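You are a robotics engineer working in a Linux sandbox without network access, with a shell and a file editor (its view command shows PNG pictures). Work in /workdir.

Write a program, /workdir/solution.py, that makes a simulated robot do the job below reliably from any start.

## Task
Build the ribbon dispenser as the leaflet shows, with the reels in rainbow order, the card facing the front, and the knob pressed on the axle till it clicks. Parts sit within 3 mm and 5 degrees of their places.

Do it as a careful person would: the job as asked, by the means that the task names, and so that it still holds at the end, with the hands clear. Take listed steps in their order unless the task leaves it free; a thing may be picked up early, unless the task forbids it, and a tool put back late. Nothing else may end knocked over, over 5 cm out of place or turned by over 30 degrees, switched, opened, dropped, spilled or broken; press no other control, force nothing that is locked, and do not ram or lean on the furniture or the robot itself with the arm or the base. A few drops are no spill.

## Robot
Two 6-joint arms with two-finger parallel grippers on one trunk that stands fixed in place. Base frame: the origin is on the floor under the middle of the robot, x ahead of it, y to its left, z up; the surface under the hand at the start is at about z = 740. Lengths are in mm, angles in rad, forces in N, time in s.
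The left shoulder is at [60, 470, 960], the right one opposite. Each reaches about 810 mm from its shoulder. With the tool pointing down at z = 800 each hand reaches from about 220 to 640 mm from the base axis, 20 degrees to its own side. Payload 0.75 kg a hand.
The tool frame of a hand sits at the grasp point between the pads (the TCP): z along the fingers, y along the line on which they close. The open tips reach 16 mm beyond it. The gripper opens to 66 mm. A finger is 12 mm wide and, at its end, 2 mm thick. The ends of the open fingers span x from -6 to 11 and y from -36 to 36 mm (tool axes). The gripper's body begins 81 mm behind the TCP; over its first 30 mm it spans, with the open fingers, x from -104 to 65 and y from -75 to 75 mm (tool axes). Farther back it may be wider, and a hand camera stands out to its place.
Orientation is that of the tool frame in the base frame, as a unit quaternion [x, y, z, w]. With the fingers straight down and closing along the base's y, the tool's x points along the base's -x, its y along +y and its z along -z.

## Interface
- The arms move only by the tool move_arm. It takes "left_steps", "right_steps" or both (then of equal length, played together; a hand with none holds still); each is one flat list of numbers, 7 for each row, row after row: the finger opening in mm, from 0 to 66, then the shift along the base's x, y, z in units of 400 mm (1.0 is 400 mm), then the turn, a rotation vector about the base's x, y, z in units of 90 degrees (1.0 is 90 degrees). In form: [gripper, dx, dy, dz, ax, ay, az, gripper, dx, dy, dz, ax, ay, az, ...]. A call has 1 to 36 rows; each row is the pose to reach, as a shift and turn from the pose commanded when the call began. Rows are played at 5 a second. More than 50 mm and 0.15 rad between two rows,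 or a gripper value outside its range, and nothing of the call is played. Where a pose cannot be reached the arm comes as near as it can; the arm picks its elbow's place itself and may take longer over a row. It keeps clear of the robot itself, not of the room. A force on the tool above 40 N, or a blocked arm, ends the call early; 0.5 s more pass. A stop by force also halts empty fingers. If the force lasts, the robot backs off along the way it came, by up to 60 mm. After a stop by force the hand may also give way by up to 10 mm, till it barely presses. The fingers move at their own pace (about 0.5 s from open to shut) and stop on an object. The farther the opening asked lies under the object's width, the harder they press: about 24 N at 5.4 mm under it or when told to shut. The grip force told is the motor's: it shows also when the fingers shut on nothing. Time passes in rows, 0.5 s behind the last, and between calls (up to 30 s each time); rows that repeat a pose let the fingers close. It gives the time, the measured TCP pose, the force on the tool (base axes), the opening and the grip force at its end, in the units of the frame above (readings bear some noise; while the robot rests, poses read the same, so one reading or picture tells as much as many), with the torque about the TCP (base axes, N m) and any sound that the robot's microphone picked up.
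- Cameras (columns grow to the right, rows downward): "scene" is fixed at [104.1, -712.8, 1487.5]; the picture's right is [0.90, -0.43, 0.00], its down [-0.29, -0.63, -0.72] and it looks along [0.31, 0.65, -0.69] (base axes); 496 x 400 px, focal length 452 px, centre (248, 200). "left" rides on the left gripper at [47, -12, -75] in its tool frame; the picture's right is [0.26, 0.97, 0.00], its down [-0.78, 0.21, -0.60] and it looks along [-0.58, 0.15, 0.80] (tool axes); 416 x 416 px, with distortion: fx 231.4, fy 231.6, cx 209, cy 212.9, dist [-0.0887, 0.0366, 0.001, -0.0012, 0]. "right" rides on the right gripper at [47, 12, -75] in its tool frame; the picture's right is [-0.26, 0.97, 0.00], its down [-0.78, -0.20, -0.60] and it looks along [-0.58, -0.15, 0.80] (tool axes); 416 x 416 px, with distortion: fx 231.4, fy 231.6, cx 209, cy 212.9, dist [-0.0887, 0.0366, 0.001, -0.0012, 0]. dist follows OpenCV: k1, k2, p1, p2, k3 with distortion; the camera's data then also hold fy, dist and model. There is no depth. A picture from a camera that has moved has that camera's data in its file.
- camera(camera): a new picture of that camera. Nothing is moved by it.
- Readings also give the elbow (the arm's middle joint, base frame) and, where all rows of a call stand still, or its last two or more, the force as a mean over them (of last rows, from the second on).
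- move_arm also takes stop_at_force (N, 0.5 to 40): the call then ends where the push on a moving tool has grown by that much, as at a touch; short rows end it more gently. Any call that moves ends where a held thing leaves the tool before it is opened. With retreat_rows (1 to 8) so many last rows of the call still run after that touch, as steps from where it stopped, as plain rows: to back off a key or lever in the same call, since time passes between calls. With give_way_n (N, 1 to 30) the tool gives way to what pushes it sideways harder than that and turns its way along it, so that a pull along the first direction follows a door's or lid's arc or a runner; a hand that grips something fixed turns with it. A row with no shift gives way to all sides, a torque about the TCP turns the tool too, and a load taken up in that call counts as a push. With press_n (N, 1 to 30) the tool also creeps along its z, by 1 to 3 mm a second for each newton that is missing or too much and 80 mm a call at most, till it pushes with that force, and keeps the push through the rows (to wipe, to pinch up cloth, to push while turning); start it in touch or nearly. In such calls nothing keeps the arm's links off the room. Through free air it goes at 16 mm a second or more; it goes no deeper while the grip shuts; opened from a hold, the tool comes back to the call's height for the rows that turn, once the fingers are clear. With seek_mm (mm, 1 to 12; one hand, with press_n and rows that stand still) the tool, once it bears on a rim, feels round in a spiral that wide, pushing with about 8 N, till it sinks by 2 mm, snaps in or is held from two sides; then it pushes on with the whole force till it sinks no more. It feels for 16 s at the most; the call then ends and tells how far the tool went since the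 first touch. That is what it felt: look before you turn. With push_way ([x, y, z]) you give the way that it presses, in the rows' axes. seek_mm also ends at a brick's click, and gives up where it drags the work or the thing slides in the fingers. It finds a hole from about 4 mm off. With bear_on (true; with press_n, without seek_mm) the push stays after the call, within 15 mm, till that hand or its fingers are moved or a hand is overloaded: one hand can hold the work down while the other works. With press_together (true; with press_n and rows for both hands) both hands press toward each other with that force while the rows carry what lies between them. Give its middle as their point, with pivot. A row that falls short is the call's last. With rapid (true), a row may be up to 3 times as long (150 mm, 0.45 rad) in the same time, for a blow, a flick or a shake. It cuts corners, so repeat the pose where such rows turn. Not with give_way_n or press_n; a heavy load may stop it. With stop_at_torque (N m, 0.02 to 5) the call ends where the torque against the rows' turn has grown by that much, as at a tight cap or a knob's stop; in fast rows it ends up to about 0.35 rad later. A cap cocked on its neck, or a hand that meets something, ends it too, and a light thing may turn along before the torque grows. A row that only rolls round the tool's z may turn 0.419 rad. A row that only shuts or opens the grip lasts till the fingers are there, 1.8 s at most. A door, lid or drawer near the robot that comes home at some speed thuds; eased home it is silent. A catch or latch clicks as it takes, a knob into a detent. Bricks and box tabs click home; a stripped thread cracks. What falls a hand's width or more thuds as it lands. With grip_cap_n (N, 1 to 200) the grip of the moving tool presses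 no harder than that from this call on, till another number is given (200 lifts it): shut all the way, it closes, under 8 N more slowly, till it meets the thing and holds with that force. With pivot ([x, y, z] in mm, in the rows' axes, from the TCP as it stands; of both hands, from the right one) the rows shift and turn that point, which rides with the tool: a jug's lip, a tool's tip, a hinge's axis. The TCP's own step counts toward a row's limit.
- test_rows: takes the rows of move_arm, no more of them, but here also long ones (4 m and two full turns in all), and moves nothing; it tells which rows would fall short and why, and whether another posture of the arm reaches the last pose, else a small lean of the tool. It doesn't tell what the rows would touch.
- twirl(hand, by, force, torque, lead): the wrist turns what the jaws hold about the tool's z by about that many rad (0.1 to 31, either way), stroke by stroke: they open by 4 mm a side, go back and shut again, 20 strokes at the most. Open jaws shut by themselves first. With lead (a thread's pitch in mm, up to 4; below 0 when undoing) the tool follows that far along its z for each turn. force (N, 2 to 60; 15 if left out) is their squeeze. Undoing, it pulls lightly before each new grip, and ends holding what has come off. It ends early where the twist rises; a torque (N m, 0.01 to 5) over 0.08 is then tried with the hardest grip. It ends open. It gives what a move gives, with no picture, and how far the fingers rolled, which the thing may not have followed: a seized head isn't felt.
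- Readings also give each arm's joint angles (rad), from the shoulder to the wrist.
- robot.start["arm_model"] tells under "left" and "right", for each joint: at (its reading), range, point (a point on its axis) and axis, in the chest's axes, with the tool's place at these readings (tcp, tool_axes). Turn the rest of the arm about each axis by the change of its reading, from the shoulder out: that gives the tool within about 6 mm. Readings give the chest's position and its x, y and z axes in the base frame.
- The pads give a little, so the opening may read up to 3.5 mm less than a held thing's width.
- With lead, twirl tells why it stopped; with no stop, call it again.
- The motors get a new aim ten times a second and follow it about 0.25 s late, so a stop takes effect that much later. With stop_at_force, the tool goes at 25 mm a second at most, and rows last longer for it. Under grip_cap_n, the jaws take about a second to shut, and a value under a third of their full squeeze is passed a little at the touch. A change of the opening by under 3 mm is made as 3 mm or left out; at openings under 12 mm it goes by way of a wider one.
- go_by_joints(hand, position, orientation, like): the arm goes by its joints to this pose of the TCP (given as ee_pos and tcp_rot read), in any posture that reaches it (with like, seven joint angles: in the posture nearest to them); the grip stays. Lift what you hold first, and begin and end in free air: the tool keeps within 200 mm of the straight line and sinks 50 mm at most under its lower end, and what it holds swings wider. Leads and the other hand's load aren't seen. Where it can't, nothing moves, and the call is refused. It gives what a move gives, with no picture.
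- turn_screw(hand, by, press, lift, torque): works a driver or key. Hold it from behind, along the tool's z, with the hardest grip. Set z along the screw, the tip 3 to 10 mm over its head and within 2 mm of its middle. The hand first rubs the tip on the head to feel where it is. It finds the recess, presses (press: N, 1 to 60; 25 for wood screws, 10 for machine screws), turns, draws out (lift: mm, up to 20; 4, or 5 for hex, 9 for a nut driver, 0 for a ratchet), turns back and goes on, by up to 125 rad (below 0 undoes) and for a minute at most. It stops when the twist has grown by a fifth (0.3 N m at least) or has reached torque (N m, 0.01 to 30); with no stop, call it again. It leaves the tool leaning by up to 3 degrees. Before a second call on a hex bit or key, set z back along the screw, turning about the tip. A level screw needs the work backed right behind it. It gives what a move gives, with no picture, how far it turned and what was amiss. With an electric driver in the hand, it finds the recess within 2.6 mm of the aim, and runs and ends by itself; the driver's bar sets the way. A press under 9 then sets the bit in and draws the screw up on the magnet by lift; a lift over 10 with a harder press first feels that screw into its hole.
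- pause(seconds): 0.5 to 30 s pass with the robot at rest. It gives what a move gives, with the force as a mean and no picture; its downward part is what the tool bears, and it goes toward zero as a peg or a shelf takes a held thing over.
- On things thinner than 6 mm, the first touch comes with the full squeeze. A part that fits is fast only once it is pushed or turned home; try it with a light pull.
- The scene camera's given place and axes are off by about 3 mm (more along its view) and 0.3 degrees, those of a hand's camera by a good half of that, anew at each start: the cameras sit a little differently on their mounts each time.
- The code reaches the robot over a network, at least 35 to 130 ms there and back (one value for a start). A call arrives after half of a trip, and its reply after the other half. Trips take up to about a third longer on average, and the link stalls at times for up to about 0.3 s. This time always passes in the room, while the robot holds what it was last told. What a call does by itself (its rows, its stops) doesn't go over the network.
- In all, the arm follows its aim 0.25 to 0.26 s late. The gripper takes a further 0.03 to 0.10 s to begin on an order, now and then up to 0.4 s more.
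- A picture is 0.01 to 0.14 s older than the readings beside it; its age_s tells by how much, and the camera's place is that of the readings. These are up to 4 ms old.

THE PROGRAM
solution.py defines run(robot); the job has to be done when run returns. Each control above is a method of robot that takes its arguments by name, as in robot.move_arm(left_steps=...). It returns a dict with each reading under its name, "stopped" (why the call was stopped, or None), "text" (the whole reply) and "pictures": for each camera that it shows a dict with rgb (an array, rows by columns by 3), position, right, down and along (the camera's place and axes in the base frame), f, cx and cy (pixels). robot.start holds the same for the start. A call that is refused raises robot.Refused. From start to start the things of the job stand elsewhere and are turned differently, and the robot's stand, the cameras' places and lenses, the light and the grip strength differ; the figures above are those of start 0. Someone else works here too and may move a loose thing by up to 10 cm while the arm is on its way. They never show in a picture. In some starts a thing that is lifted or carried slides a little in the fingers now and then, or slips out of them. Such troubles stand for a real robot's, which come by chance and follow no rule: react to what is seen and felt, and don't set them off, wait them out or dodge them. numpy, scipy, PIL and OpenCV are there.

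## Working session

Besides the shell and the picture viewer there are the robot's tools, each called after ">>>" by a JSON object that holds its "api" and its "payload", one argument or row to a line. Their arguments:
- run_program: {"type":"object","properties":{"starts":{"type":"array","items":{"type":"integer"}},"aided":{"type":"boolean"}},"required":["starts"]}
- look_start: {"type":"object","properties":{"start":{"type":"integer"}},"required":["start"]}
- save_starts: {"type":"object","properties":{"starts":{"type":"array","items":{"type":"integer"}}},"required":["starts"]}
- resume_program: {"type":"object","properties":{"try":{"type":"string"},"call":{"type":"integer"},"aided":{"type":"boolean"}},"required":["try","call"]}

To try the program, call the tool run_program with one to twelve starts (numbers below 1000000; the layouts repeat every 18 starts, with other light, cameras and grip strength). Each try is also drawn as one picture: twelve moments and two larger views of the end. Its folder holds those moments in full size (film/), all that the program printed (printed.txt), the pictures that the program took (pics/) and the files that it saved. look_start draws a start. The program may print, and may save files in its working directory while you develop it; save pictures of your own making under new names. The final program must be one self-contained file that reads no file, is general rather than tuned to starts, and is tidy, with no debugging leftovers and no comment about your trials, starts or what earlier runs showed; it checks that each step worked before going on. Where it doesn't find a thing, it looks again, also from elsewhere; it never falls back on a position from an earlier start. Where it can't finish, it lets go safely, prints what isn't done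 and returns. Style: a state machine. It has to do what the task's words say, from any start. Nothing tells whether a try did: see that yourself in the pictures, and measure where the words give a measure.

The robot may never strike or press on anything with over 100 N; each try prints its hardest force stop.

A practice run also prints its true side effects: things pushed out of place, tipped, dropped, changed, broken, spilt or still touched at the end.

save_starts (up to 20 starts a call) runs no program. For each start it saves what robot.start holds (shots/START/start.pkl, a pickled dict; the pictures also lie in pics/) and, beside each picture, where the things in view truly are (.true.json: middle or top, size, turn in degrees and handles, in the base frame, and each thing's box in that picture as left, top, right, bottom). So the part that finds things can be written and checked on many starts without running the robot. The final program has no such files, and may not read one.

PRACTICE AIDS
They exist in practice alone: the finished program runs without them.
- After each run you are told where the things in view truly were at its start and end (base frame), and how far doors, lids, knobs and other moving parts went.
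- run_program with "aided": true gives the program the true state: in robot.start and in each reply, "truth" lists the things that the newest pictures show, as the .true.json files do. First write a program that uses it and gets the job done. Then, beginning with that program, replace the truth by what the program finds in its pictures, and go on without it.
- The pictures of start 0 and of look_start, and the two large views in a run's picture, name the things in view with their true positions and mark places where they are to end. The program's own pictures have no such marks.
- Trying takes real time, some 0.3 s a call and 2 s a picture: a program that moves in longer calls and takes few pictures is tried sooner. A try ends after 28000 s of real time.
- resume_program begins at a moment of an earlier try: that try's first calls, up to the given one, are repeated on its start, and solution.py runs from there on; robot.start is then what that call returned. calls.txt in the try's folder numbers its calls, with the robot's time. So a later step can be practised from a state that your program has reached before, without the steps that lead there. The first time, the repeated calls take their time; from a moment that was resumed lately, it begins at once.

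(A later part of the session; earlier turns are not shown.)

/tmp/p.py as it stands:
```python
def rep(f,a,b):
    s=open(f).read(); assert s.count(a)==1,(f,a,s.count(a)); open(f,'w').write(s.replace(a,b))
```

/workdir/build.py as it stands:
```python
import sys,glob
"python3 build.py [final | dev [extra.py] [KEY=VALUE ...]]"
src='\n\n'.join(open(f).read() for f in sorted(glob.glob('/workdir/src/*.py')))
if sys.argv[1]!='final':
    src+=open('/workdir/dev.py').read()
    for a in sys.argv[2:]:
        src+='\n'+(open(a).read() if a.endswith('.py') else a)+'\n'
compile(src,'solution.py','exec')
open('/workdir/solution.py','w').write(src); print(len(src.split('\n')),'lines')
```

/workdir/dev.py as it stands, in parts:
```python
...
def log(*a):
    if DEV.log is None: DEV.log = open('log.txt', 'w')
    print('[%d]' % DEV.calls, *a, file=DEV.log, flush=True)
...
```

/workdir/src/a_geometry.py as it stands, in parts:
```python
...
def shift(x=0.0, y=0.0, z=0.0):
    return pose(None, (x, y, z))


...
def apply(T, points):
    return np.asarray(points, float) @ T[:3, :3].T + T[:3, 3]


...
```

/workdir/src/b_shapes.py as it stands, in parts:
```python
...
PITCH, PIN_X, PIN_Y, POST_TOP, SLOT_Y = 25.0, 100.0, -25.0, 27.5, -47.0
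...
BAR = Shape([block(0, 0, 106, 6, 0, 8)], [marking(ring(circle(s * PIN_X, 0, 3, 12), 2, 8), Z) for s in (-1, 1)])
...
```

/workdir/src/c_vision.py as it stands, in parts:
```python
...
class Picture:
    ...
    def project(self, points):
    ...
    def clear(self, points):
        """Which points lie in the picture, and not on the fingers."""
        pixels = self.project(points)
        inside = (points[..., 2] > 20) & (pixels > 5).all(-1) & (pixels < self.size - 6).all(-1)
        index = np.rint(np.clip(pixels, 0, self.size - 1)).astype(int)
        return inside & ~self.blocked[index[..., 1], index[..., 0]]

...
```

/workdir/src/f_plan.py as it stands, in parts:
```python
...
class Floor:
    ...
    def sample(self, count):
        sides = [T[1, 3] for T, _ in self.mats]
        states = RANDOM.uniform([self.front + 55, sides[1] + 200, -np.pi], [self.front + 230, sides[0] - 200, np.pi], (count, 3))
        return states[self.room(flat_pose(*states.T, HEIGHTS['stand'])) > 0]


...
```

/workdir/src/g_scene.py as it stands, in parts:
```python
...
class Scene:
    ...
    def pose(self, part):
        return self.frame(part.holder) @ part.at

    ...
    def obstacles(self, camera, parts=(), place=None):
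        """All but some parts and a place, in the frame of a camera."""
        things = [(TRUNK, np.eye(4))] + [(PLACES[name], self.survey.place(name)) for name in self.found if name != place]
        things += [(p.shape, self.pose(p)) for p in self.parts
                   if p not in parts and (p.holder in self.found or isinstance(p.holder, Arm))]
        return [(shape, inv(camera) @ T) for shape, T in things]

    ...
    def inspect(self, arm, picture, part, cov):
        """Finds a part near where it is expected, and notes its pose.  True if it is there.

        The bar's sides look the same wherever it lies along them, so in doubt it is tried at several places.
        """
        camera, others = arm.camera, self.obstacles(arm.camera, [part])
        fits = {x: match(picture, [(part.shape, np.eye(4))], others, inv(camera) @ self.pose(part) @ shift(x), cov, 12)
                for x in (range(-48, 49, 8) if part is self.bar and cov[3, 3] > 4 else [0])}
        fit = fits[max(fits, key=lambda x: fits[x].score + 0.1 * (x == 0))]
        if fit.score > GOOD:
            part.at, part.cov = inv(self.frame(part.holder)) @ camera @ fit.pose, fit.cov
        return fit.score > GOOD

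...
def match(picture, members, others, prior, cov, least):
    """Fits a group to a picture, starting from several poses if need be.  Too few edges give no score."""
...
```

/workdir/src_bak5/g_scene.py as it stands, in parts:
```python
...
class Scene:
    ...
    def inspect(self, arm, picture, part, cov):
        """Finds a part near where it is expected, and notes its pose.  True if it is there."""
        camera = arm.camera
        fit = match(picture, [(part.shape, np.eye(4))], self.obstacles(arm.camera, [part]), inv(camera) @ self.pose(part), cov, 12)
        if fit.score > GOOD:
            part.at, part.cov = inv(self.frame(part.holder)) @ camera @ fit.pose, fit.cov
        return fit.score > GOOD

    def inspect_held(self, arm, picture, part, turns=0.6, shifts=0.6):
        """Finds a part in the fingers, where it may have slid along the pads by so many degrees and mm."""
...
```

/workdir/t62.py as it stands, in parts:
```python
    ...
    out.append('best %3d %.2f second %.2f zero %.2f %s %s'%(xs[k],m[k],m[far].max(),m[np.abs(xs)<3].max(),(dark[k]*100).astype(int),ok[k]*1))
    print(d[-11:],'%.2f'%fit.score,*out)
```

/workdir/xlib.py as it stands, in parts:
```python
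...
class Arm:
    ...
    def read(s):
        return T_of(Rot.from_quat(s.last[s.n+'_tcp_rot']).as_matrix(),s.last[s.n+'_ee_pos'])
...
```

```bash
cd /workdir; cat src/c_vision.py; cat dev.py
```

```text
# ---------------------------------------------------------------- pictures

Edges = namedtuple('Edges', 'points along')
Fit = namedtuple('Fit', 'pose cov score count')


class Picture:
    """A camera's picture.  Its methods take poses in the camera's frame."""

    def __init__(self, data):
        self.image = np.asarray(data['rgb'], np.float32)
        self.size = np.array(self.image.shape[1::-1])
        self.focal = np.array([data['f'], data.get('fy', data['f'])])
        self.centre = np.array([data['cx'], data['cy']], float)
        self.lens = np.array(data.get('dist', np.zeros(5)), float)
        self.blocked = np.zeros(self.image.shape[:2], bool)
        self.fields = {}

    def project(self, points):
        depth = np.maximum(points[..., 2], 1)
        x, y = points[..., 0] / depth, points[..., 1] / depth
        k1, k2, p1, p2 = self.lens[:4]
        r = np.minimum(x * x + y * y, 3)
        gain = 1 + r * (k1 + k2 * r)
        return np.stack([x * gain + 2 * p1 * x * y + p2 * (r + 2 * x * x),
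                         y * gain + 2 * p2 * x * y + p1 * (r + 2 * y * y)], -1) * self.focal + self.centre

    def sample(self, pixels):
        pixels = pixels.astype(np.float32)
        return cv2.remap(self.image, pixels[..., 0], pixels[..., 1], cv2.INTER_CUBIC, borderMode=cv2.BORDER_REPLICATE)

    def block(self, clouds):
        mask = np.zeros(self.blocked.shape, np.uint8)
        for cloud in clouds:
            cv2.fillConvexPoly(mask, cv2.convexHull(np.rint(self.project(cloud)).astype(np.int32)), 1)
        self.blocked |= cv2.dilate(mask, np.ones((7, 7))) > 0

    def clear(self, points):
        """Which points lie in the picture, and not on the fingers."""
        pixels = self.project(points)
        inside = (points[..., 2] > 20) & (pixels > 5).all(-1) & (pixels < self.size - 6).all(-1)
        index = np.rint(np.clip(pixels, 0, self.size - 1)).astype(int)
        return inside & ~self.blocked[index[..., 1], index[..., 0]]

    def visible(self, members, T, others=()):
        """The edges of a group of (shape, pose in the group) that show, with the group at T."""
        bodies = [(shape, T @ place, 0.15) for shape, place in members] + [(shape, at, -1.0) for shape, at in others]
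        points, along = [], []
        for shape, place in members:
            at = T @ place
            view = inv(at)[:3, 3] - shape.points
            view /= norm(view, axis=1)[:, None]
            a, b = (shape.face1 * view).sum(1), (shape.face2 * view).sum(1)
            shown = np.where(shape.smooth, a * b < 0, np.maximum(a, b) > 0.03) & self.clear(apply(at, shape.points))
            points.append(apply(place, shape.points[shown]))
            along.append(shape.along[shown] @ place[:3, :3].T)
        points, along = np.vstack(points), np.vstack(along)
        for shape, at, skin in bodies:
            shown = ~shape.hides(inv(at)[:3, 3], apply(inv(at) @ T, points), skin)
            points, along = points[shown], along[shown]
        return Edges(points, along)

    def measure(self, edges, T, reach):
        """How far each edge lies beside its image, how much that counts, and how it changes with the pose."""
        at = apply(T, edges.points)
        pixels = self.project(at)
        tangent = (self.project(at + 0.2 * edges.along @ T[:3, :3].T) - pixels) * 5
        length = norm(tangent, axis=1)
        tangent /= length[:, None] + 1e-9
        normal = tangent[:, ::-1] * (-1, 1)
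        steps = np.arange(-reach - 1.5, reach + 1.6, 0.5)
        line = pixels[:, None] + normal[:, None] * steps[:, None]
        profile = sum(self.sample(line + tangent[:, None] * side) for side in (-1, 0, 1)) / 3
        slope = norm(profile[:, 4:] - profile[:, :-4] + profile[:, 3:-1] - profile[:, 1:-3], axis=2) / 2
        a, b, c = slope[:, :-2], slope[:, 1:-1], slope[:, 2:]
        strength = np.where((b > a) & (b >= c), b / (0.06 * norm(profile[:, 3:-3], axis=2) + 5), 0)
        offsets = steps[3:-3] + 0.5 * np.clip((a - c) / (2 * (a - 2 * b + c) - 1e-6), -0.5, 0.5)
        best = np.arange(len(at)), (np.minimum(strength, 3) * np.exp(-(offsets / reach) ** 2)).argmax(1)
        weight = np.minimum(length, 1)
        i, j = cKDTree(pixels).query_pairs(3.6, output_type='ndarray').T
        gap = np.abs(((pixels[i] - pixels[j]) * normal[i]).sum(1))
        close = (np.abs((normal[i] * normal[j]).sum(1)) > 0.95) & (gap > 0.45) & (gap < 2.2)
        weight[np.unique(np.r_[i[close], j[close]])] *= 0.3
        pull = np.stack([((self.project(at + 0.01 * axis) - pixels) * normal).sum(1) * 100 for axis in T[:3, :3].T], 1)
        return offsets[best], strength[best], weight, np.c_[np.cross(edges.points, pull), pull]

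    def fit(self, edges_at, prior, cov, start=None, reaches=(5, 3, 2, 2)):
        """The likeliest pose, given the edges in the picture and a prior pose with its covariance."""
        T, stiffness = prior if start is None else start, inv(cov)
        for reach in reaches:
            edges = edges_at(T)
            if len(edges.points) < 12:
                return Fit(T, cov, 0.0, 0)
            offset, strength, weight, J = self.measure(edges, T, reach)
            trust = weight * np.clip(strength - 0.5, 0, 1) * 4 / (1 + weight.sum() / 30)
            away, d = difference(prior, T), np.zeros(6)
            for width in reach * np.array([1, 0.6, 0.4, 0.3]):
                weighted = J.T * trust / (1 + ((offset - J @ d) / width) ** 2) ** 2
                d = np.linalg.solve(weighted @ J + stiffness, weighted @ offset - stiffness @ away)
            T = T @ motion(d)
        found = (np.abs(offset - J @ d) < 1) & (strength > 1)
        return Fit(T, inv(weighted @ J + stiffness), weight @ found / weight.sum(), weight.sum())

    def field(self, blur):
        """Edge directions as doubled angles, smeared by blur pixels."""
        if blur not in self.fields:
            smooth = cv2.GaussianBlur(self.image, (0, 0), 0.8)
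            gx, gy = cv2.Sobel(smooth, -1, 1, 0) / 8, cv2.Sobel(smooth, -1, 0, 1) / 8
            doubled = np.dstack([(gx * gx - gy * gy).sum(2), (2 * gx * gy).sum(2)])
            doubled /= (norm(doubled, axis=2) + (0.04 * norm(smooth, axis=2) + 4) ** 2)[..., None]
            doubled[self.blocked] = 0
            doubled[[0, 1, 2, 3, -1]] = doubled[:, [0, -1]] = 0
            self.fields[blur] = cv2.GaussianBlur(doubled, (0, 0), blur)
        return self.fields[blur]

    def rate(self, edges, poses, blur):
        """How well the picture's edges run along the given ones, for each of many poses."""
        field, marks = self.field(blur), []
        points, along = edges.points.astype(np.float32), edges.along.astype(np.float32)
        for some in np.array_split(poses.astype(np.float32), len(poses) // 2000 + 1):
            rotation = some[:, :3, :3].transpose(0, 2, 1)
            at, way = points @ rotation + some[:, None, :3, 3], along @ rotation
            pixels = self.project(at).astype(np.float32)
            seen = cv2.remap(field, pixels[..., 0], pixels[..., 1], cv2.INTER_LINEAR)
            u, v = (way[..., k] * at[..., 2] - way[..., 2] * at[..., k] for k in (0, 1))
            marks.append(((seen[..., 0] * (v * v - u * u) - seen[..., 1] * 2 * u * v) / (u * u + v * v + 1e-6)).mean(1))
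        return np.concatenate(marks)

    def scan(self, edges, poses, count):
        """The best few of many poses that differ from each other, each improved by small random steps."""
        marks = self.rate(edges, poses, 3)
        order = np.argsort(-marks)[:600]
        places = self.project(np.stack([apply(T, edges.points[::8]) for T in poses[order]]))
        chosen = []
        for k in range(len(order)):
            if len(chosen) < 3 * count and all(norm(places[k] - places[j], axis=1).mean() > 7 for j in chosen):
                chosen.append(k)
        best, middle = poses[order[chosen]], shift(*edges.points.mean(0))
        size = norm(edges.points - middle[:3, 3], axis=1).mean()
        for blur in (3, 2, 1.2):
            step = blur * np.median(best[:, 2, 3]) / self.focal[0] * 0.7
            moves = middle @ scattered(np.eye(4), spread(min(step / size / DEG, 6), step), 150) @ inv(middle)
            tried = best[:, None] @ moves
            marks = self.rate(edges, tried.reshape(-1, 4, 4), blur).reshape(len(best), -1)
            best = tried[np.arange(len(best)), marks.argmax(1)]
        return best[np.argsort(-marks.max(1))[:count]]


RANDOM = np.random.default_rng(0)


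def scattered(T, cov, count):
    """T itself and random poses around it."""
    d = RANDOM.standard_normal((count, 6)) @ np.linalg.cholesky(cov).T
    d[0] = 0
    moves = np.tile(np.eye(4), (count, 1, 1))
    moves[:, :3, :3], moves[:, :3, 3] = Rotation.from_rotvec(d[:, :3]).as_matrix(), d[:, 3:]
    return T @ moves


def resting(shape, count):
    """Random poses in which a shape lies over the origin: on any side but a far end, every other one leaning."""
    sides = [turn(np.pi / 2 * axis) for axis in (0 * X, Y, X, -Y, 2 * X, -X)]
    sides = [T for T in sides if np.abs(T[2, :3]) @ (shape.high - shape.low) < 100]
    for k in range(count):
        lean = RANDOM.standard_normal(3) * (k % 2) * min(0.4, 600 / shape.radius ** 2)
        T = turn(Z * RANDOM.uniform(0, 2 * np.pi)) @ turn(lean) @ sides[k // 2 % len(sides)]
        yield shift(*-apply(T, shape.middle)[:2], -apply(T, shape.points)[:, 2].min()) @ T


def thinned(edges, count):
    """A few of the edge points, spread evenly."""
    distance, chosen = np.full(len(edges.points), np.inf), [0]
    while len(chosen) < min(count, len(edges.points)):
        distance = np.minimum(distance, norm(edges.points - edges.points[chosen[-1]], axis=1))
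        chosen.append(distance.argmax())
    return Edges(edges.points[chosen], edges.along[chosen])


def top_edges(members):
    """The edges of a group that show from anywhere above it."""
    points, along = [], []
    for shape, place in members:
        up = place[2, :3]
        top = (np.maximum(shape.face1 @ up, shape.face2 @ up) > 0.7) & ~shape.smooth
        top |= shape.smooth & ((shape.face1 @ up) * (shape.face2 @ up) <= 0) & (np.abs(shape.along @ up) < 0.3)
        top &= np.abs((shape.face1 - shape.face2) @ up) + ~shape.smooth > 1e-3
        points.append(apply(place, shape.points[top]))
        along.append(shape.along[top] @ place[:3, :3].T)
    return Edges(np.vstack(points), np.vstack(along))




# ================================================================ DEV ONLY
import os, sys, time, pickle, types, traceback
np.set_printoptions(suppress=True, linewidth=220, precision=1)
_mod = types.ModuleType('sol'); sys.modules['sol'] = _mod
for _k, _v in list(globals().items()):
    if isinstance(_v, type) and _v.__module__ == __name__ or _k in ('Edges', 'Fit', 'Grip'):
        _v.__module__ = 'sol'; setattr(_mod, _k, _v)
_SHAPES = {k: v for k, v in globals().items() if isinstance(v, (Shape, Kind))}
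class DEV:
    calls = 0; log = None; rec = []; n = 0; t = 0; truth = {}; overlay = True
def log(*a):
    if DEV.log is None: DEV.log = open('log.txt', 'w')
    print('[%d]' % DEV.calls, *a, file=DEV.log, flush=True)
def show(T):
    return '%s r%s' % (np.round(T[:3, 3], 1), np.round(rotation_vector(T) / DEG, 1))
def showd(d):
    return '%s r%s' % (np.round(d[3:], 1), np.round(d[:3] / DEG, 1))
class Spy:
    def __init__(s, robot):
        s.r = robot; s.start = robot.start; s.Refused = robot.Refused
    def __getattr__(s, name):
        def call(**k):
            DEV.calls += 1
            r = getattr(s.r, name)(**k)
            q = dict(r); q['pictures'] = {c: {a: b for a, b in p.items() if a != 'rgb'} for c, p in r.get('pictures', {}).items()}
            DEV.rec.append((DEV.calls, name, k, q)); DEV.t = r.get('t', DEV.t)
            for th in r.get('truth') or []: DEV.truth.setdefault(th['name'], {})[0] = th
            extra = [l for l in r['text'].split('\n') if not l.startswith(('t:', 'left_', 'right_', 'chest', 'left joints', 'right joints', 'stops so far'))]
            if name != 'camera' and (extra or r['stopped']): log('REPLY', name, (r['stopped'] or '')[:100], '|', ' / '.join(l for l in extra if not l.startswith('stopped'))[:400])
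            return r
        return call
class _P(pickle.Pickler):
    def persistent_id(s, o):
        if isinstance(o, Spy): return 'robot'
        if isinstance(o, (Shape, Kind)): return [k for k, v in _SHAPES.items() if v is o][0]
class _U(pickle.Unpickler):
    def persistent_load(s, k): return DEV.robot if k == 'robot' else _SHAPES[k]
def checkpoint(job, tag):
    os.makedirs('ck', exist_ok=True)
    with open('ck/%d.pkl' % DEV.calls, 'wb') as f: _P(f).dump(job)
    log('=====', tag, 't=%.0f' % DEV.t, 'real %.0f' % (time.time() - DEV.t0))
def overlay(picture, members, others, T, tag):
    if not DEV.overlay: return
    os.makedirs('ov', exist_ok=True); S = 2
    im = cv2.resize((255 * (picture.image / 255) ** 0.7).astype(np.uint8), None, fx=S, fy=S, interpolation=cv2.INTER_CUBIC)
    e = picture.visible(members, T, others)
    if len(e.points):
        off, st, w, J = picture.measure(e, T, 2)
        for p, ok in zip(picture.project(apply(T, e.points)), (np.abs(off) < 1) & (st > 1)):
            cv2.circle(im, tuple(int(v) for v in np.rint(((p + .5) * S - .5) * 8)), 8, (0, 255, 0) if ok else (255, 0, 0), -1, 16, 3)
    DEV.n += 1
    cv2.imwrite('ov/%04d_%d_%s.jpg' % (DEV.calls, DEV.n, tag.replace(' ', '')), im[::-1, ::-1, ::-1], [1, 88])
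_match = match
def match(picture, members, others, prior, cov, least):
    t = time.time(); fit = _match(picture, members, others, prior, cov, least)
    tag = [k for k, v in _SHAPES.items() if v is members[0][0]][0]
    log('  fit', tag, 'score %.2f n %d' % (fit.score, fit.count), 'moved', showd(difference(prior, fit.pose)), 'sd', showd(np.sqrt(np.diag(fit.cov))), '%.2fs' % (time.time() - t))
    overlay(picture, members, others, fit.pose, tag)
    return fit
_search = Scene.search
def _s(self, arm, picture, name):
    t = time.time(); ok = _search(self, arm, picture, name); T = self.survey.place(name)
    log('  search', arm.name, name, ok, np.r_[T[:3, 3], yaw_of(T) / DEG], '%.2fs' % (time.time() - t))
    parts, members = self.group(name)
    overlay(picture, members, self.obstacles(arm.camera, parts, name), inv(arm.camera) @ T, 'search' + name)
    return ok
Scene.search = _s
_hunt = Scene.hunt
def _h(self, part, shots, spot):
    global match
    t = time.time(); keep, match = match, _match
    if DEV.overlay:
        with open('hunt_%d.pkl' % DEV.calls, 'wb') as f: _P(f).dump((self, part, shots, spot))
    ok = _hunt(self, part, shots, spot); match = keep
    log('  hunt', ok, spot, '%.1fs' % (time.time() - t))
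    for camera, picture in shots: overlay(picture, [(part.shape, np.eye(4))], self.obstacles(camera, [part]), inv(camera) @ part.at, 'hunt')
    return ok
Scene.hunt = _h
Part.grip = None
_play = Rig.play
def _pl(self, paths, **o):
    r = _play(self, paths, **o); DEV.rec[-1][3]['_cmd'] = {a.name: a.command for a in self.arms}
    return r
Rig.play = _pl
_glide = Arm.glide
def _g(self, goal, *a, **k):
    h = self.hand; r = _glide(self, goal, *a, **k); rep = self.rig.reply
    log('  glide', self.name, 'by', offset(h, goal)[3:], 'err', showd(offset(goal, self.hand)), 'lead', offset(self.reading, self.command)[3:], 'F', np.array(rep[self.name + '_wrist_force']), 'w', self.width)
    return r
Arm.glide = _g
_travel = Arm.travel
def _t(self, goal, *a, **k):
    r = _travel(self, goal, *a, **k)
    log('  travel', self.name, goal[:3, 3], 'margin %d' % margin(self.side, goal), 'err', showd(offset(goal, self.hand)))
    return r
Arm.travel = _t
_grip = Arm.grip
def _gr(self, opening, *a, **k):
    h = self.hand; r = _grip(self, opening, *a, **k)
    log('  grip', self.name, opening, '->', self.width, self.rig.reply[self.name + '_finger_force'], 'hand moved', showd(offset(h, self.hand)))
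    return r
Arm.grip = _gr
_enter = Job.enter
def _e(self, state):
    self.dev_state = state.__name__; checkpoint(self, state.__name__ + ' ' + (self.todo[0].name if getattr(self, 'todo', None) else ''))
    if STOP and STOP(self, state.__name__): log('STOP'); return None
    return _enter(self, state)
Job.enter = _e
def run(robot):
    DEV.t0 = time.time(); DEV.robot = robot = Spy(robot)
    try:
        if isinstance(RESUME, list):
            globals()['RESUME'] = min(RESUME, key=lambda p: abs([float(l.split('t=')[1].split()[0]) for l in open(p.split('/ck/')[0] + '/log.txt') if l.startswith('[%s] =====' % os.path.basename(p)[:-4])][0] - robot.start.get('t', 0)))
        if RESUME:
            DEV.calls = int(os.path.basename(RESUME)[:-4])
            job = _U(open(RESUME, 'rb')).load(); state = getattr(job, FIRST or job.dev_state)
        else:
            job = Job(robot); state = job.look_around
        DEV.job = job
        job.run(state)
        if AFTER: AFTER(job)
    except Exception:
        print(traceback.format_exc()[-400:]); log(traceback.format_exc())
    finally:
        pickle.dump(DEV.rec, open('rec.pkl', 'wb'))
        print('calls', DEV.calls, 'sim %.0f s, real %.0f s' % (DEV.t, time.time() - DEV.t0))
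RESUME = FIRST = STOP = AFTER = None
Job.troubles = 0
```

```bash
cd /workdir; grep -n "BAR\|PIN_X" src/b_shapes.py src/f_plan.py; sed -n 1,120p src/f_plan.py
```

```text
src/b_shapes.py:107:PITCH, PIN_X, PIN_Y, POST_TOP, SLOT_Y = 25.0, 100.0, -25.0, 27.5, -47.0
src/b_shapes.py:119:                   block(s * PIN_X, PIN_Y, 5.9, 5.9, DECK, POST_TOP),
src/b_shapes.py:120:                   lathe([(POST_TOP, 2.4), (35.7, 2.4), (38.7, 1.5)], 2, (s * PIN_X, PIN_Y), 12)]
src/b_shapes.py:144:BAR = Shape([block(0, 0, 106, 6, 0, 8)], [marking(ring(circle(s * PIN_X, 0, 3, 12), 2, 8), Z) for s in (-1, 1)])
src/b_shapes.py:151:AXLE_HOME, BAR_HOME = shift(103, -90.6, 23.2), shift(0, -165, 15.9)
src/b_shapes.py:165:FINGER_BARS = [[(2.7, 6), (-4.9, 5.5), (-11.3, -12.5), (7.2, -12.5)], [(-2.3, -11.5), (-11.3, -11.5), (-29.3, -66.5), (-19.3, -66.5)],
src/b_shapes.py:186:        for bar in FINGER_BARS:
src/f_plan.py:87:BAR_SIDES = tuple(Grip(hold_at((x, 0, 5.5), heading, tilt), 12, tilt)
src/f_plan.py:89:BAR_FACES = tuple(Grip(about(Z * 4, X * roll) @ shift(z=-2) @ grip.hold, 8, None) for grip in BAR_SIDES for roll in (-90 * DEG, 90 * DEG))
src/f_plan.py:101:BAR_KIND = Kind(BAR, 12, 65, holds((0, 0, 1.5), (180, 0), (10, 20, 0, 30)),
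src/f_plan.py:102:                (shift(z=11), *(about(X * s * PIN_X, Y * s * 0.055) for s in (-1, 1))), 15, (0.9, 1.1), 5,
src/f_plan.py:103:                falls=6.5, least=0.8, flips=True, spares=BAR_SIDES + BAR_FACES)
# ---------------------------------------------------------------- where hands can reach

Grip = namedtuple('Grip', 'hold width tilt')    # the tilt is None if the part can't be put in with this grip


def hold_at(position, heading, tilt, back=0.0):
    """The hand's pose in a thing's frame, with its tips so far back from a position.  Angles are in degrees."""
    return shift(*position) @ hand_turn(heading * DEG, tilt * DEG) @ shift(z=-back)


def leaning(side, angle=9.0, clear=2.3):
    """A divider's pose in its seat when it stands on one corner of its tab, so far clear of that end of the slot."""
    return shift(y=-clear * side) @ about(TAB_CORNER * (1, side, 1), X * -angle * DEG * side)


@dataclass
class Kind:
    """How the parts of one kind are handled."""
    shape: Shape
    width: float                    # between the fingers
    lift: float                     # how high it is carried over its place
    holds: dict                     # poses of the hand on it by tilt, the preferred tilt first
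    mishaps: tuple                  # poses, from its seat, in which it may come to rest if it does not go in
    gate: float = 13.0              # the height over its seat where it begins to go in
    play: tuple = (1.2, 2.5)        # how far its bottom may be off there, along the stand's x and y
    slack: float = 6.0              # how far the fingers open to let it go
    falls: float = 3.0              # from so far over its seat it slides down by itself
    least: float = 0.55             # the share of its edges that must show for it to count as seated
    drops: bool = False             # the fingers don't fit beside its seat, so it is let go at the gate
    spins: bool = False             # it is round about its x
    flips: bool = False             # it looks the same after half a turn about its z
    rolls: bool = False             # it may be put down with another tilt than it was taken with
    stations: tuple = (0,)          # where it has to go along its x, from its seat
    spares: tuple = ()              # other grips, for when it has fallen over

    @property
    def hold(self):
        return next(iter(self.holds.values()))[0]

    def like(self, T, other):
        """Of the poses that look the same as T, the one that is turned most like the other."""
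        poses = [T, T @ turn(Z * np.pi)][:1 + self.flips]
        if self.spins:
            turns = [inv(P) @ other for P in poses]
            poses = [P @ turn(X * np.arctan2(R[2, 1] - R[1, 2], R[1, 1] + R[2, 2])) for P, R in zip(poses, turns)]
        return min(poses, key=lambda P: norm(difference(P, other)[:3]))

    def ease(self, side, T, hold, stations=(0,)):
        """The least margin of a hold on a part at T, lifted too, and at the stations along its x."""
        return np.min([margin(side, raised(T @ shift(x) @ hold, up)) for x in stations for up in (0, self.lift)], 0)

    def takes(self, side, T):
        """The grips with which a part can be taken from T, each with its cost."""
        ranked = [(rank, Grip(hold, self.width, tilt), self.ease(side, T, hold))
                  for rank, (tilt, holds) in enumerate(self.holds.items()) for hold in holds]
        return [(rank - min(ease, 20) / 4, grip) for rank, grip, ease in ranked if ease > -8]

    def puts(self, tilts):
        """The holds with which a part can be put down that was taken with one of the tilts, each with its rank."""
        return [(rank, hold) for rank, (tilt, holds) in enumerate(self.holds.items()) for hold in holds
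                if self.rolls or tilt in tilts]

    def best_put(self, side, seat, tilt):
        """The cost of putting a part in that was taken with a tilt, and the hold for it."""
        return min(((rank - min(self.ease(side, seat, hold, self.stations), 20) / 2, hold) for rank, hold in self.puts([tilt])),
                   key=lambda entry: entry[0])

    def grips(self):
        """All grips on a part that lies anyhow."""
        tilts = list(self.holds)[:1 if self.rolls else None]
        grips = [Grip(hold, self.width, tilt) for tilt in tilts for hold in self.holds[tilt]] + list(self.spares)
        return [grip._replace(hold=turn(X * angle * DEG) @ grip.hold)
                for grip in grips for angle in range(0, 360, 15 if self.spins else 360)]


def holds(position, headings, tilts, back=0.0):
    return {tilt: [hold_at(position, heading, tilt, back) for heading in headings] for tilt in tilts}


def spares(position, headings, tilts, back, width):
    return tuple(Grip(hold_at(position, heading, tilt, back), width, None) for heading in headings for tilt in tilts)


REEL_RIMS = spares((0, 0, 0), (0, 180), range(60, 121, 15), -1, 51.5)
DIVIDER_RIMS = spares((0, 0, 2), (0, 180), range(-120, 121, 15), 3.5, 53.5)
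DIVIDER_TABS = spares((0, 0, -13), (90, -90), (140, 180, 220), 0, 3)
BAR_SIDES = tuple(Grip(hold_at((x, 0, 5.5), heading, tilt), 12, tilt)
                  for x in range(-50, 51, 25) for heading in (0, 180) for tilt in (0, 10, 20, 30))
BAR_FACES = tuple(Grip(about(Z * 4, X * roll) @ shift(z=-2) @ grip.hold, 8, None) for grip in BAR_SIDES for roll in (-90 * DEG, 90 * DEG))
REEL_KIND = Kind(REEL, 14.1, 75, holds((0, 0, 0), (90, -90), (10, 20, 0, 30, -10, 40, -20), 16), (shift(z=9),),
                 spins=True, flips=True, rolls=True, spares=REEL_RIMS)
END_REEL_KIND = Kind(REEL, 14.1, 75, holds((0, 0, 0), (90, -90), (0, 10, 20, -10, 30, -20), 16), (shift(z=9),),
                     20, (0.7, 2.5), drops=True, spins=True, flips=True, rolls=True, spares=REEL_RIMS)
DIVIDER_KIND = Kind(DIVIDER, 3, 85, holds((0, 0, 29), (90, -90), (10, 15, 5, 20, 0, 25, 30, -10, 35, 40, -20)),
                    (shift(z=8), leaning(1, 11, 1.5), leaning(-1, 11, 1.5)), 14, (1.2, 2.0), flips=True,
                    spares=DIVIDER_RIMS + DIVIDER_TABS)
AXLE_KIND = Kind(AXLE, 21.8, 30, holds((7, 0, -5), (180,), (25, 30, 20, 35, 40)), (shift(12),),
                 slack=14, least=0.45, spins=True, stations=(0, 255))
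KNOB_KIND = Kind(KNOB, 22, 30, holds((-9.5, 0, -1), (0,), (40, 35, 30, 25, 20)), (shift(-7),),
                 slack=14, spins=True, stations=(0, -40))
BAR_KIND = Kind(BAR, 12, 65, holds((0, 0, 1.5), (180, 0), (10, 20, 0, 30)),
                (shift(z=11), *(about(X * s * PIN_X, Y * s * 0.055) for s in (-1, 1))), 15, (0.9, 1.1), 5,
                falls=6.5, least=0.8, flips=True, spares=BAR_SIDES + BAR_FACES)
CARD_KIND = Kind(CARD, 2, 70, holds((-4, 0, 15), (0,), (10, 20, 0, 30, 35)),
                 tuple(about(X * s * 27.5, Y * s * 0.13) for s in (-1, 1)), 11, (1.3, 0.8), 13, least=0.72)
BACKINGS, AXLE_PUSHES, KNOB_PUSHES = ([Grip(hold_at(position, heading, tilt), width, tilt) for tilt in KNOB_KIND.holds]
                                      for position, heading, width in (((9.5, 0, -3), 180, AXLE_KIND.width),
                                                                       ((30, 0, 2), 180, 0), ((-32, 0, 2), 0, 0)))


def clearance(A, a, B, b):
    """How far apart the outlines of two shapes lie on the table."""
    gaps = []
    for T, inner, outer in ((inv(A) @ B, b, a), (inv(B) @ A, a, b)):
        corners = T[..., :2, :3] @ inner.corners.T + T[..., :2, 3:]
        gaps.append(np.maximum(corners.min(-1) - outer.high[:2], outer.low[:2] - corners.max(-1)).max(-1))
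    return np.maximum(*gaps)


class Floor:
```

```bash
cd /workdir; cp -r src src_bak6; cd src; python3 - <<'E'
exec(open('/tmp/p.py').read())
rep('g_scene.py','''        """Finds a part near where it is expected, and notes its pose.  True if it is there.

        The bar's sides look the same wherever it lies along them, so in doubt it is tried at several places.
        """
        camera, others = arm.camera, self.obstacles(arm.camera, [part])
        fits = {x: match(picture, [(part.shape, np.eye(4))], others, inv(camera) @ self.pose(part) @ shift(x), cov, 12)
                for x in (range(-48, 49, 8) if part is self.bar and cov[3, 3] > 4 else [0])}
        fit = fits[max(fits, key=lambda x: fits[x].score + 0.1 * (x == 0))]
''','''        """Finds a part near where it is expected, and notes its pose.  True if it is there."""
        camera, members, others = arm.camera, [(part.shape, np.eye(4))], self.obstacles(arm.camera, [part])
        fit = match(picture, members, others, inv(camera) @ self.pose(part), cov, 12)
        slide = bar_slide(picture, fit.pose) if part is self.bar and arm is not part.arm and cov[3, 3] > 4 else 0
        if slide:
            log('SLIDE', slide)
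            fit = match(picture, members, others, fit.pose @ shift(slide), cov, 12)
''')
s=open('g_scene.py').read()
s+='''

def bar_slide(picture, pose):
    """How far the bar lies along itself from a pose.  Its sides look the same all along, so its dark holes must tell."""
    slides = np.arange(-50, 51.0)
    spots = np.array([(side * (PIN_X + x), y, BAR.high[2])
                      for side in (-1, 1) for x, y in ((0, 0), (-7, 0), (4.5, 0), (-3, 3.8), (-3, -3.8))])
    points = apply(pose, (spots + slides[:, None, None] * X).reshape(-1, 3))
    light = np.maximum(picture.sample(picture.project(points)[None])[0], 1).sum(1).reshape(-1, 2, 5)
    dark = (np.maximum(1 - light[..., 0] / light[..., 1:].min(2), 0) * picture.clear(points).reshape(-1, 2, 5).all(2)).sum(1)
    return slides[dark.argmax()] if dark.max() > 0.3 and dark[np.abs(slides) < 4].max() < 0.15 else 0
'''
open('g_scene.py','w').write(s)
E
cd ..; python3 build.py dev; python3 - <<'E'
s=open('/workdir/t62.py').read()
s=s.replace("print(d[-11:],'%.2f'%fit.score,*out)","print(d[-11:],'%.2f'%fit.score,*out,'SLIDE',bar_slide(pic,fit.pose))")
open('/workdir/t62.py','w').write(s)
E
timeout 550 python3 t62.py 2>&1 | cut -c1-110
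```

```text
2194 lines
037_start31 0.89 best   0 0.74 second 0.44 zero 0.74 [26 74] [0 1] SLIDE 0
037_start32 0.83 best   0 0.52 second 0.40 zero 0.52 [ 51 -12] [1 0] SLIDE 0
037_start33 0.86 best   0 0.72 second 0.41 zero 0.72 [71 45] [1 0] SLIDE 0
037_start35 0.87 best   1 0.52 second 0.18 zero 0.52 [ 51 -11] [1 0] SLIDE 0
037_start37 0.87 best   0 1.38 second 0.32 zero 1.38 [66 71] [1 1] SLIDE 0
037_start38 0.91 best   0 1.04 second 0.27 zero 1.04 [82 21] [1 1] SLIDE 0
037_start39 0.88 best   0 1.06 second 0.21 zero 1.06 [41 64] [1 1] SLIDE 0
037_start40 0.86 best   0 0.63 second 0.39 zero 0.63 [  62 -179] [1 0] SLIDE 0
037_start41 0.81 best   0 0.52 second 0.24 zero 0.52 [  52 -162] [1 0] SLIDE 0
037_start42 0.86 best   0 0.91 second 0.04 zero 0.91 [28 62] [1 1] SLIDE 0
044_start43 0.89 best   0 0.71 second 0.14 zero 0.71 [31 40] [1 1] SLIDE 0
044_start44 0.88 best   0 1.07 second 0.45 zero 1.07 [84 22] [1 1] SLIDE 0
044_start45 0.88 best   0 0.67 second 0.18 zero 0.67 [67 35] [1 0] SLIDE 0
044_start46 0.86 best   1 0.70 second 0.28 zero 0.70 [69 -8] [1 0] SLIDE 0
044_start47 0.91 best   0 1.05 second 0.12 zero 1.05 [22 82] [1 1] SLIDE 0
044_start49 0.90 best   0 1.14 second 0.13 zero 1.14 [21 92] [1 1] SLIDE 0
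044_start50 0.88 best   0 0.62 second 0.37 zero 0.62 [ 61 -10] [1 0] SLIDE 0
044_start51 0.63 best -25 0.47 second 0.03 zero 0.00 [34 12] [1 1] SLIDE -25.0
044_start52 0.77 best   0 0.43 second 0.23 zero 0.43 [42  1] [1 0] SLIDE 0
044_start53 0.78 best   0 0.39 second 0.05 zero 0.39 [39 -5] [1 0] SLIDE 0
044_start54 0.86 best   0 0.80 second 0.31 zero 0.80 [79 27] [1 0] SLIDE 0
050_start55 0.80 best   0 0.64 second 0.21 zero 0.64 [42 21] [1 1] SLIDE 0
050_start56 0.87 best   1 0.82 second 0.40 zero 0.82 [  82 -222] [1 0] SLIDE 0
050_start57 0.84 best   1 0.38 second 0.14 zero 0.38 [38 -8] [1 0] SLIDE 0
050_start58 0.87 best   0 0.70 second 0.41 zero 0.70 [69 28] [1 0] SLIDE 0
050_start59 0.86 best   0 0.67 second 0.24 zero 0.67 [ 66 -30] [1 0] SLIDE 0
050_start60 0.84 best   0 0.56 second 0.01 zero 0.56 [ 7 48] [1 1] SLIDE 0
050_start61 0.86 best  -1 0.61 second 0.21 zero 0.61 [ 9 51] [1 1] SLIDE 0
050_start62 0.90 best  -1 1.23 second 0.04 zero 1.23 [89 33] [1 1] SLIDE 0
050_start63 0.86 best   0 0.86 second 0.02 zero 0.86 [74 11] [1 1] SLIDE 0
050_start64 0.80 best  -1 0.59 second 0.35 zero 0.59 [ 58 -21] [1 0] SLIDE 0
050_start65 0.94 best  -7 75.04 second 54.07 zero 1.65 [7503  -21] [1 1] SLIDE 0
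050_start66 0.84 best   1 0.86 second 0.53 zero 0.86 [85 36] [1 0] SLIDE 0
```

```bash
cd /workdir/src; python3 - <<'E'
exec(open('/tmp/p.py').read())
rep('g_scene.py','''    dark = (np.maximum(1 - light[..., 0] / light[..., 1:].min(2), 0) * picture.clear(points).reshape(-1, 2, 5).all(2)).sum(1)
    return slides[dark.argmax()] if dark.max() > 0.3 and dark[np.abs(slides) < 4].max() < 0.15 else 0
''','''    shown = picture.clear(points).reshape(-1, 2, 5).all(2)
    dark = (np.maximum(1 - light[..., 0] / light[..., 1:].min(2), 0) * shown).sum(1)
    missing = shown[slides == 0].any() and dark[np.abs(slides) < 4].max() < 0.15
    return slides[dark.argmax()] if missing and dark.max() > 0.3 else 0
''')
E
cd ..; grep "=====" runs/044_start51/log.txt | tail -8; python3 build.py dev "STOP=lambda j,s: len(j.todo)<2 or j.troubles>4" "RESUME='/workdir/runs/044_start51/ck/1352.pkl'"
```

```text
[1492] ===== take guide bar t=1794 real 1312
[1504] ===== recover guide bar t=1808 real 1318
[1527] ===== choose guide bar t=1842 real 1331
[1527] ===== take guide bar t=1842 real 1331
[1541] ===== recover guide bar t=1859 real 1339
[1564] ===== choose guide bar t=1892 real 1351
[1564] ===== take guide bar t=1892 real 1351
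[1579] ===== give_up guide bar t=1910 real 1359
2200 lines
```

>>> {"api": "resume_program", "payload": {
  "try": "044_start51",
  "call": 1352
}}

```text
start 51: the program ran to its end; ended at 1646 s after 35 calls; force stops 0; side effects: none; picture: runs/053_start51/film.png
truly, at the start (base frame, mm): ribbon stand middle [512.0, -53.0, 776.0], turned -11.0 degrees; ribbon reel middle [628.0, 270.0, 772.0], turned -178.0 degrees; ribbon reel middle [535.0, 207.0, 772.0], turned -178.0 degrees; ribbon reel middle [632.0, 150.0, 772.0], turned -178.0 degrees; ribbon reel middle [532.0, 327.0, 772.0], turned -178.0 degrees; ribbon reel middle [537.0, 147.0, 772.0], turned -178.0 degrees; ribbon reel middle [630.0, 210.0, 772.0], turned -178.0 degrees; ribbon reel middle [533.0, 267.0, 772.0], turned -178.0 degrees; ribbon reel middle [627.0, 330.0, 772.0], turned -178.0 degrees; plywood divider middle [640.0, -202.0, 782.0], turned -7.0 degrees; plywood divider middle [636.0, -239.0, 782.0], turned -7.0 degrees; plywood divider middle [632.0, -277.0, 782.0], turned -7.0 degrees; plywood divider middle [627.0, -315.0, 782.0], turned -7.0 degrees; plywood divider middle [623.0, -353.0, 782.0], turned -7.0 degrees; plywood divider middle [619.0, -390.0, 782.0], turned -7.0 degrees; plywood divider middle [614.0, -428.0, 782.0], turned -7.0 degrees
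truly, at the end (base frame, mm): ribbon stand middle [470.0, 49.0, 776.0], turned -97.0 degrees; ribbon reel middle [502.0, 132.0, 781.0], turned 173.0 degrees; ribbon reel middle [498.0, 108.0, 780.0], turned 173.0 degrees; ribbon reel middle [497.0, 83.0, 781.0], turned 173.0 degrees; ribbon reel middle [493.0, 58.0, 781.0], turned 173.0 degrees; ribbon reel middle [490.0, 33.0, 781.0], turned 173.0 degrees; ribbon reel middle [485.0, 8.0, 781.0], turned 173.0 degrees; ribbon reel middle [484.0, -16.0, 781.0], turned 173.0 degrees; ribbon reel middle [480.0, -41.0, 781.0], turned 173.0 degrees; plywood divider middle [501.0, 122.0, 791.0], turned -7.0 degrees; plywood divider middle [498.0, 96.0, 790.0], turned -7.0 degrees; plywood divider middle [494.0, 71.0, 790.0], turned -7.0 degrees; plywood divider middle [491.0, 46.0, 790.0], turned -7.0 degrees; plywood divider middle [488.0, 21.0, 790.0], turned -7.0 degrees; plywood divider middle [485.0, -4.0, 790.0], turned -7.0 degrees; plywood divider middle [482.0, -28.0, 790.0], turned -7.0 degrees
calls 1387 sim 1646 s, real 33 s
```

```bash
cd /workdir; grep -E "=====|SLIDE|REJECT|SEATED|TROUBLE|DOWN|GATE" runs/053_start51/log.txt | cut -c1-140; ls runs/053_start51/ov | tail -4
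```

```text
[1352] ===== put guide bar t=0 real 0
[1358] SLIDE -6.0
[1374] GATE guide bar [-0.5  0.1 16. ]
[1381] DOWN guide bar [-1.2 -0.   6. ]
[1381] ===== let_go guide bar t=1638 real 26
[1385] ===== confirm guide bar t=1645 real 32
[1387] SEATED guide bar left [[98 75 44 45]]
[1387] ===== choose card t=1646 real 33
1371_14_STAND.jpg
1371_15_BAR.jpg
1371_16_BAR.jpg
1387_17_STAND.jpg
```

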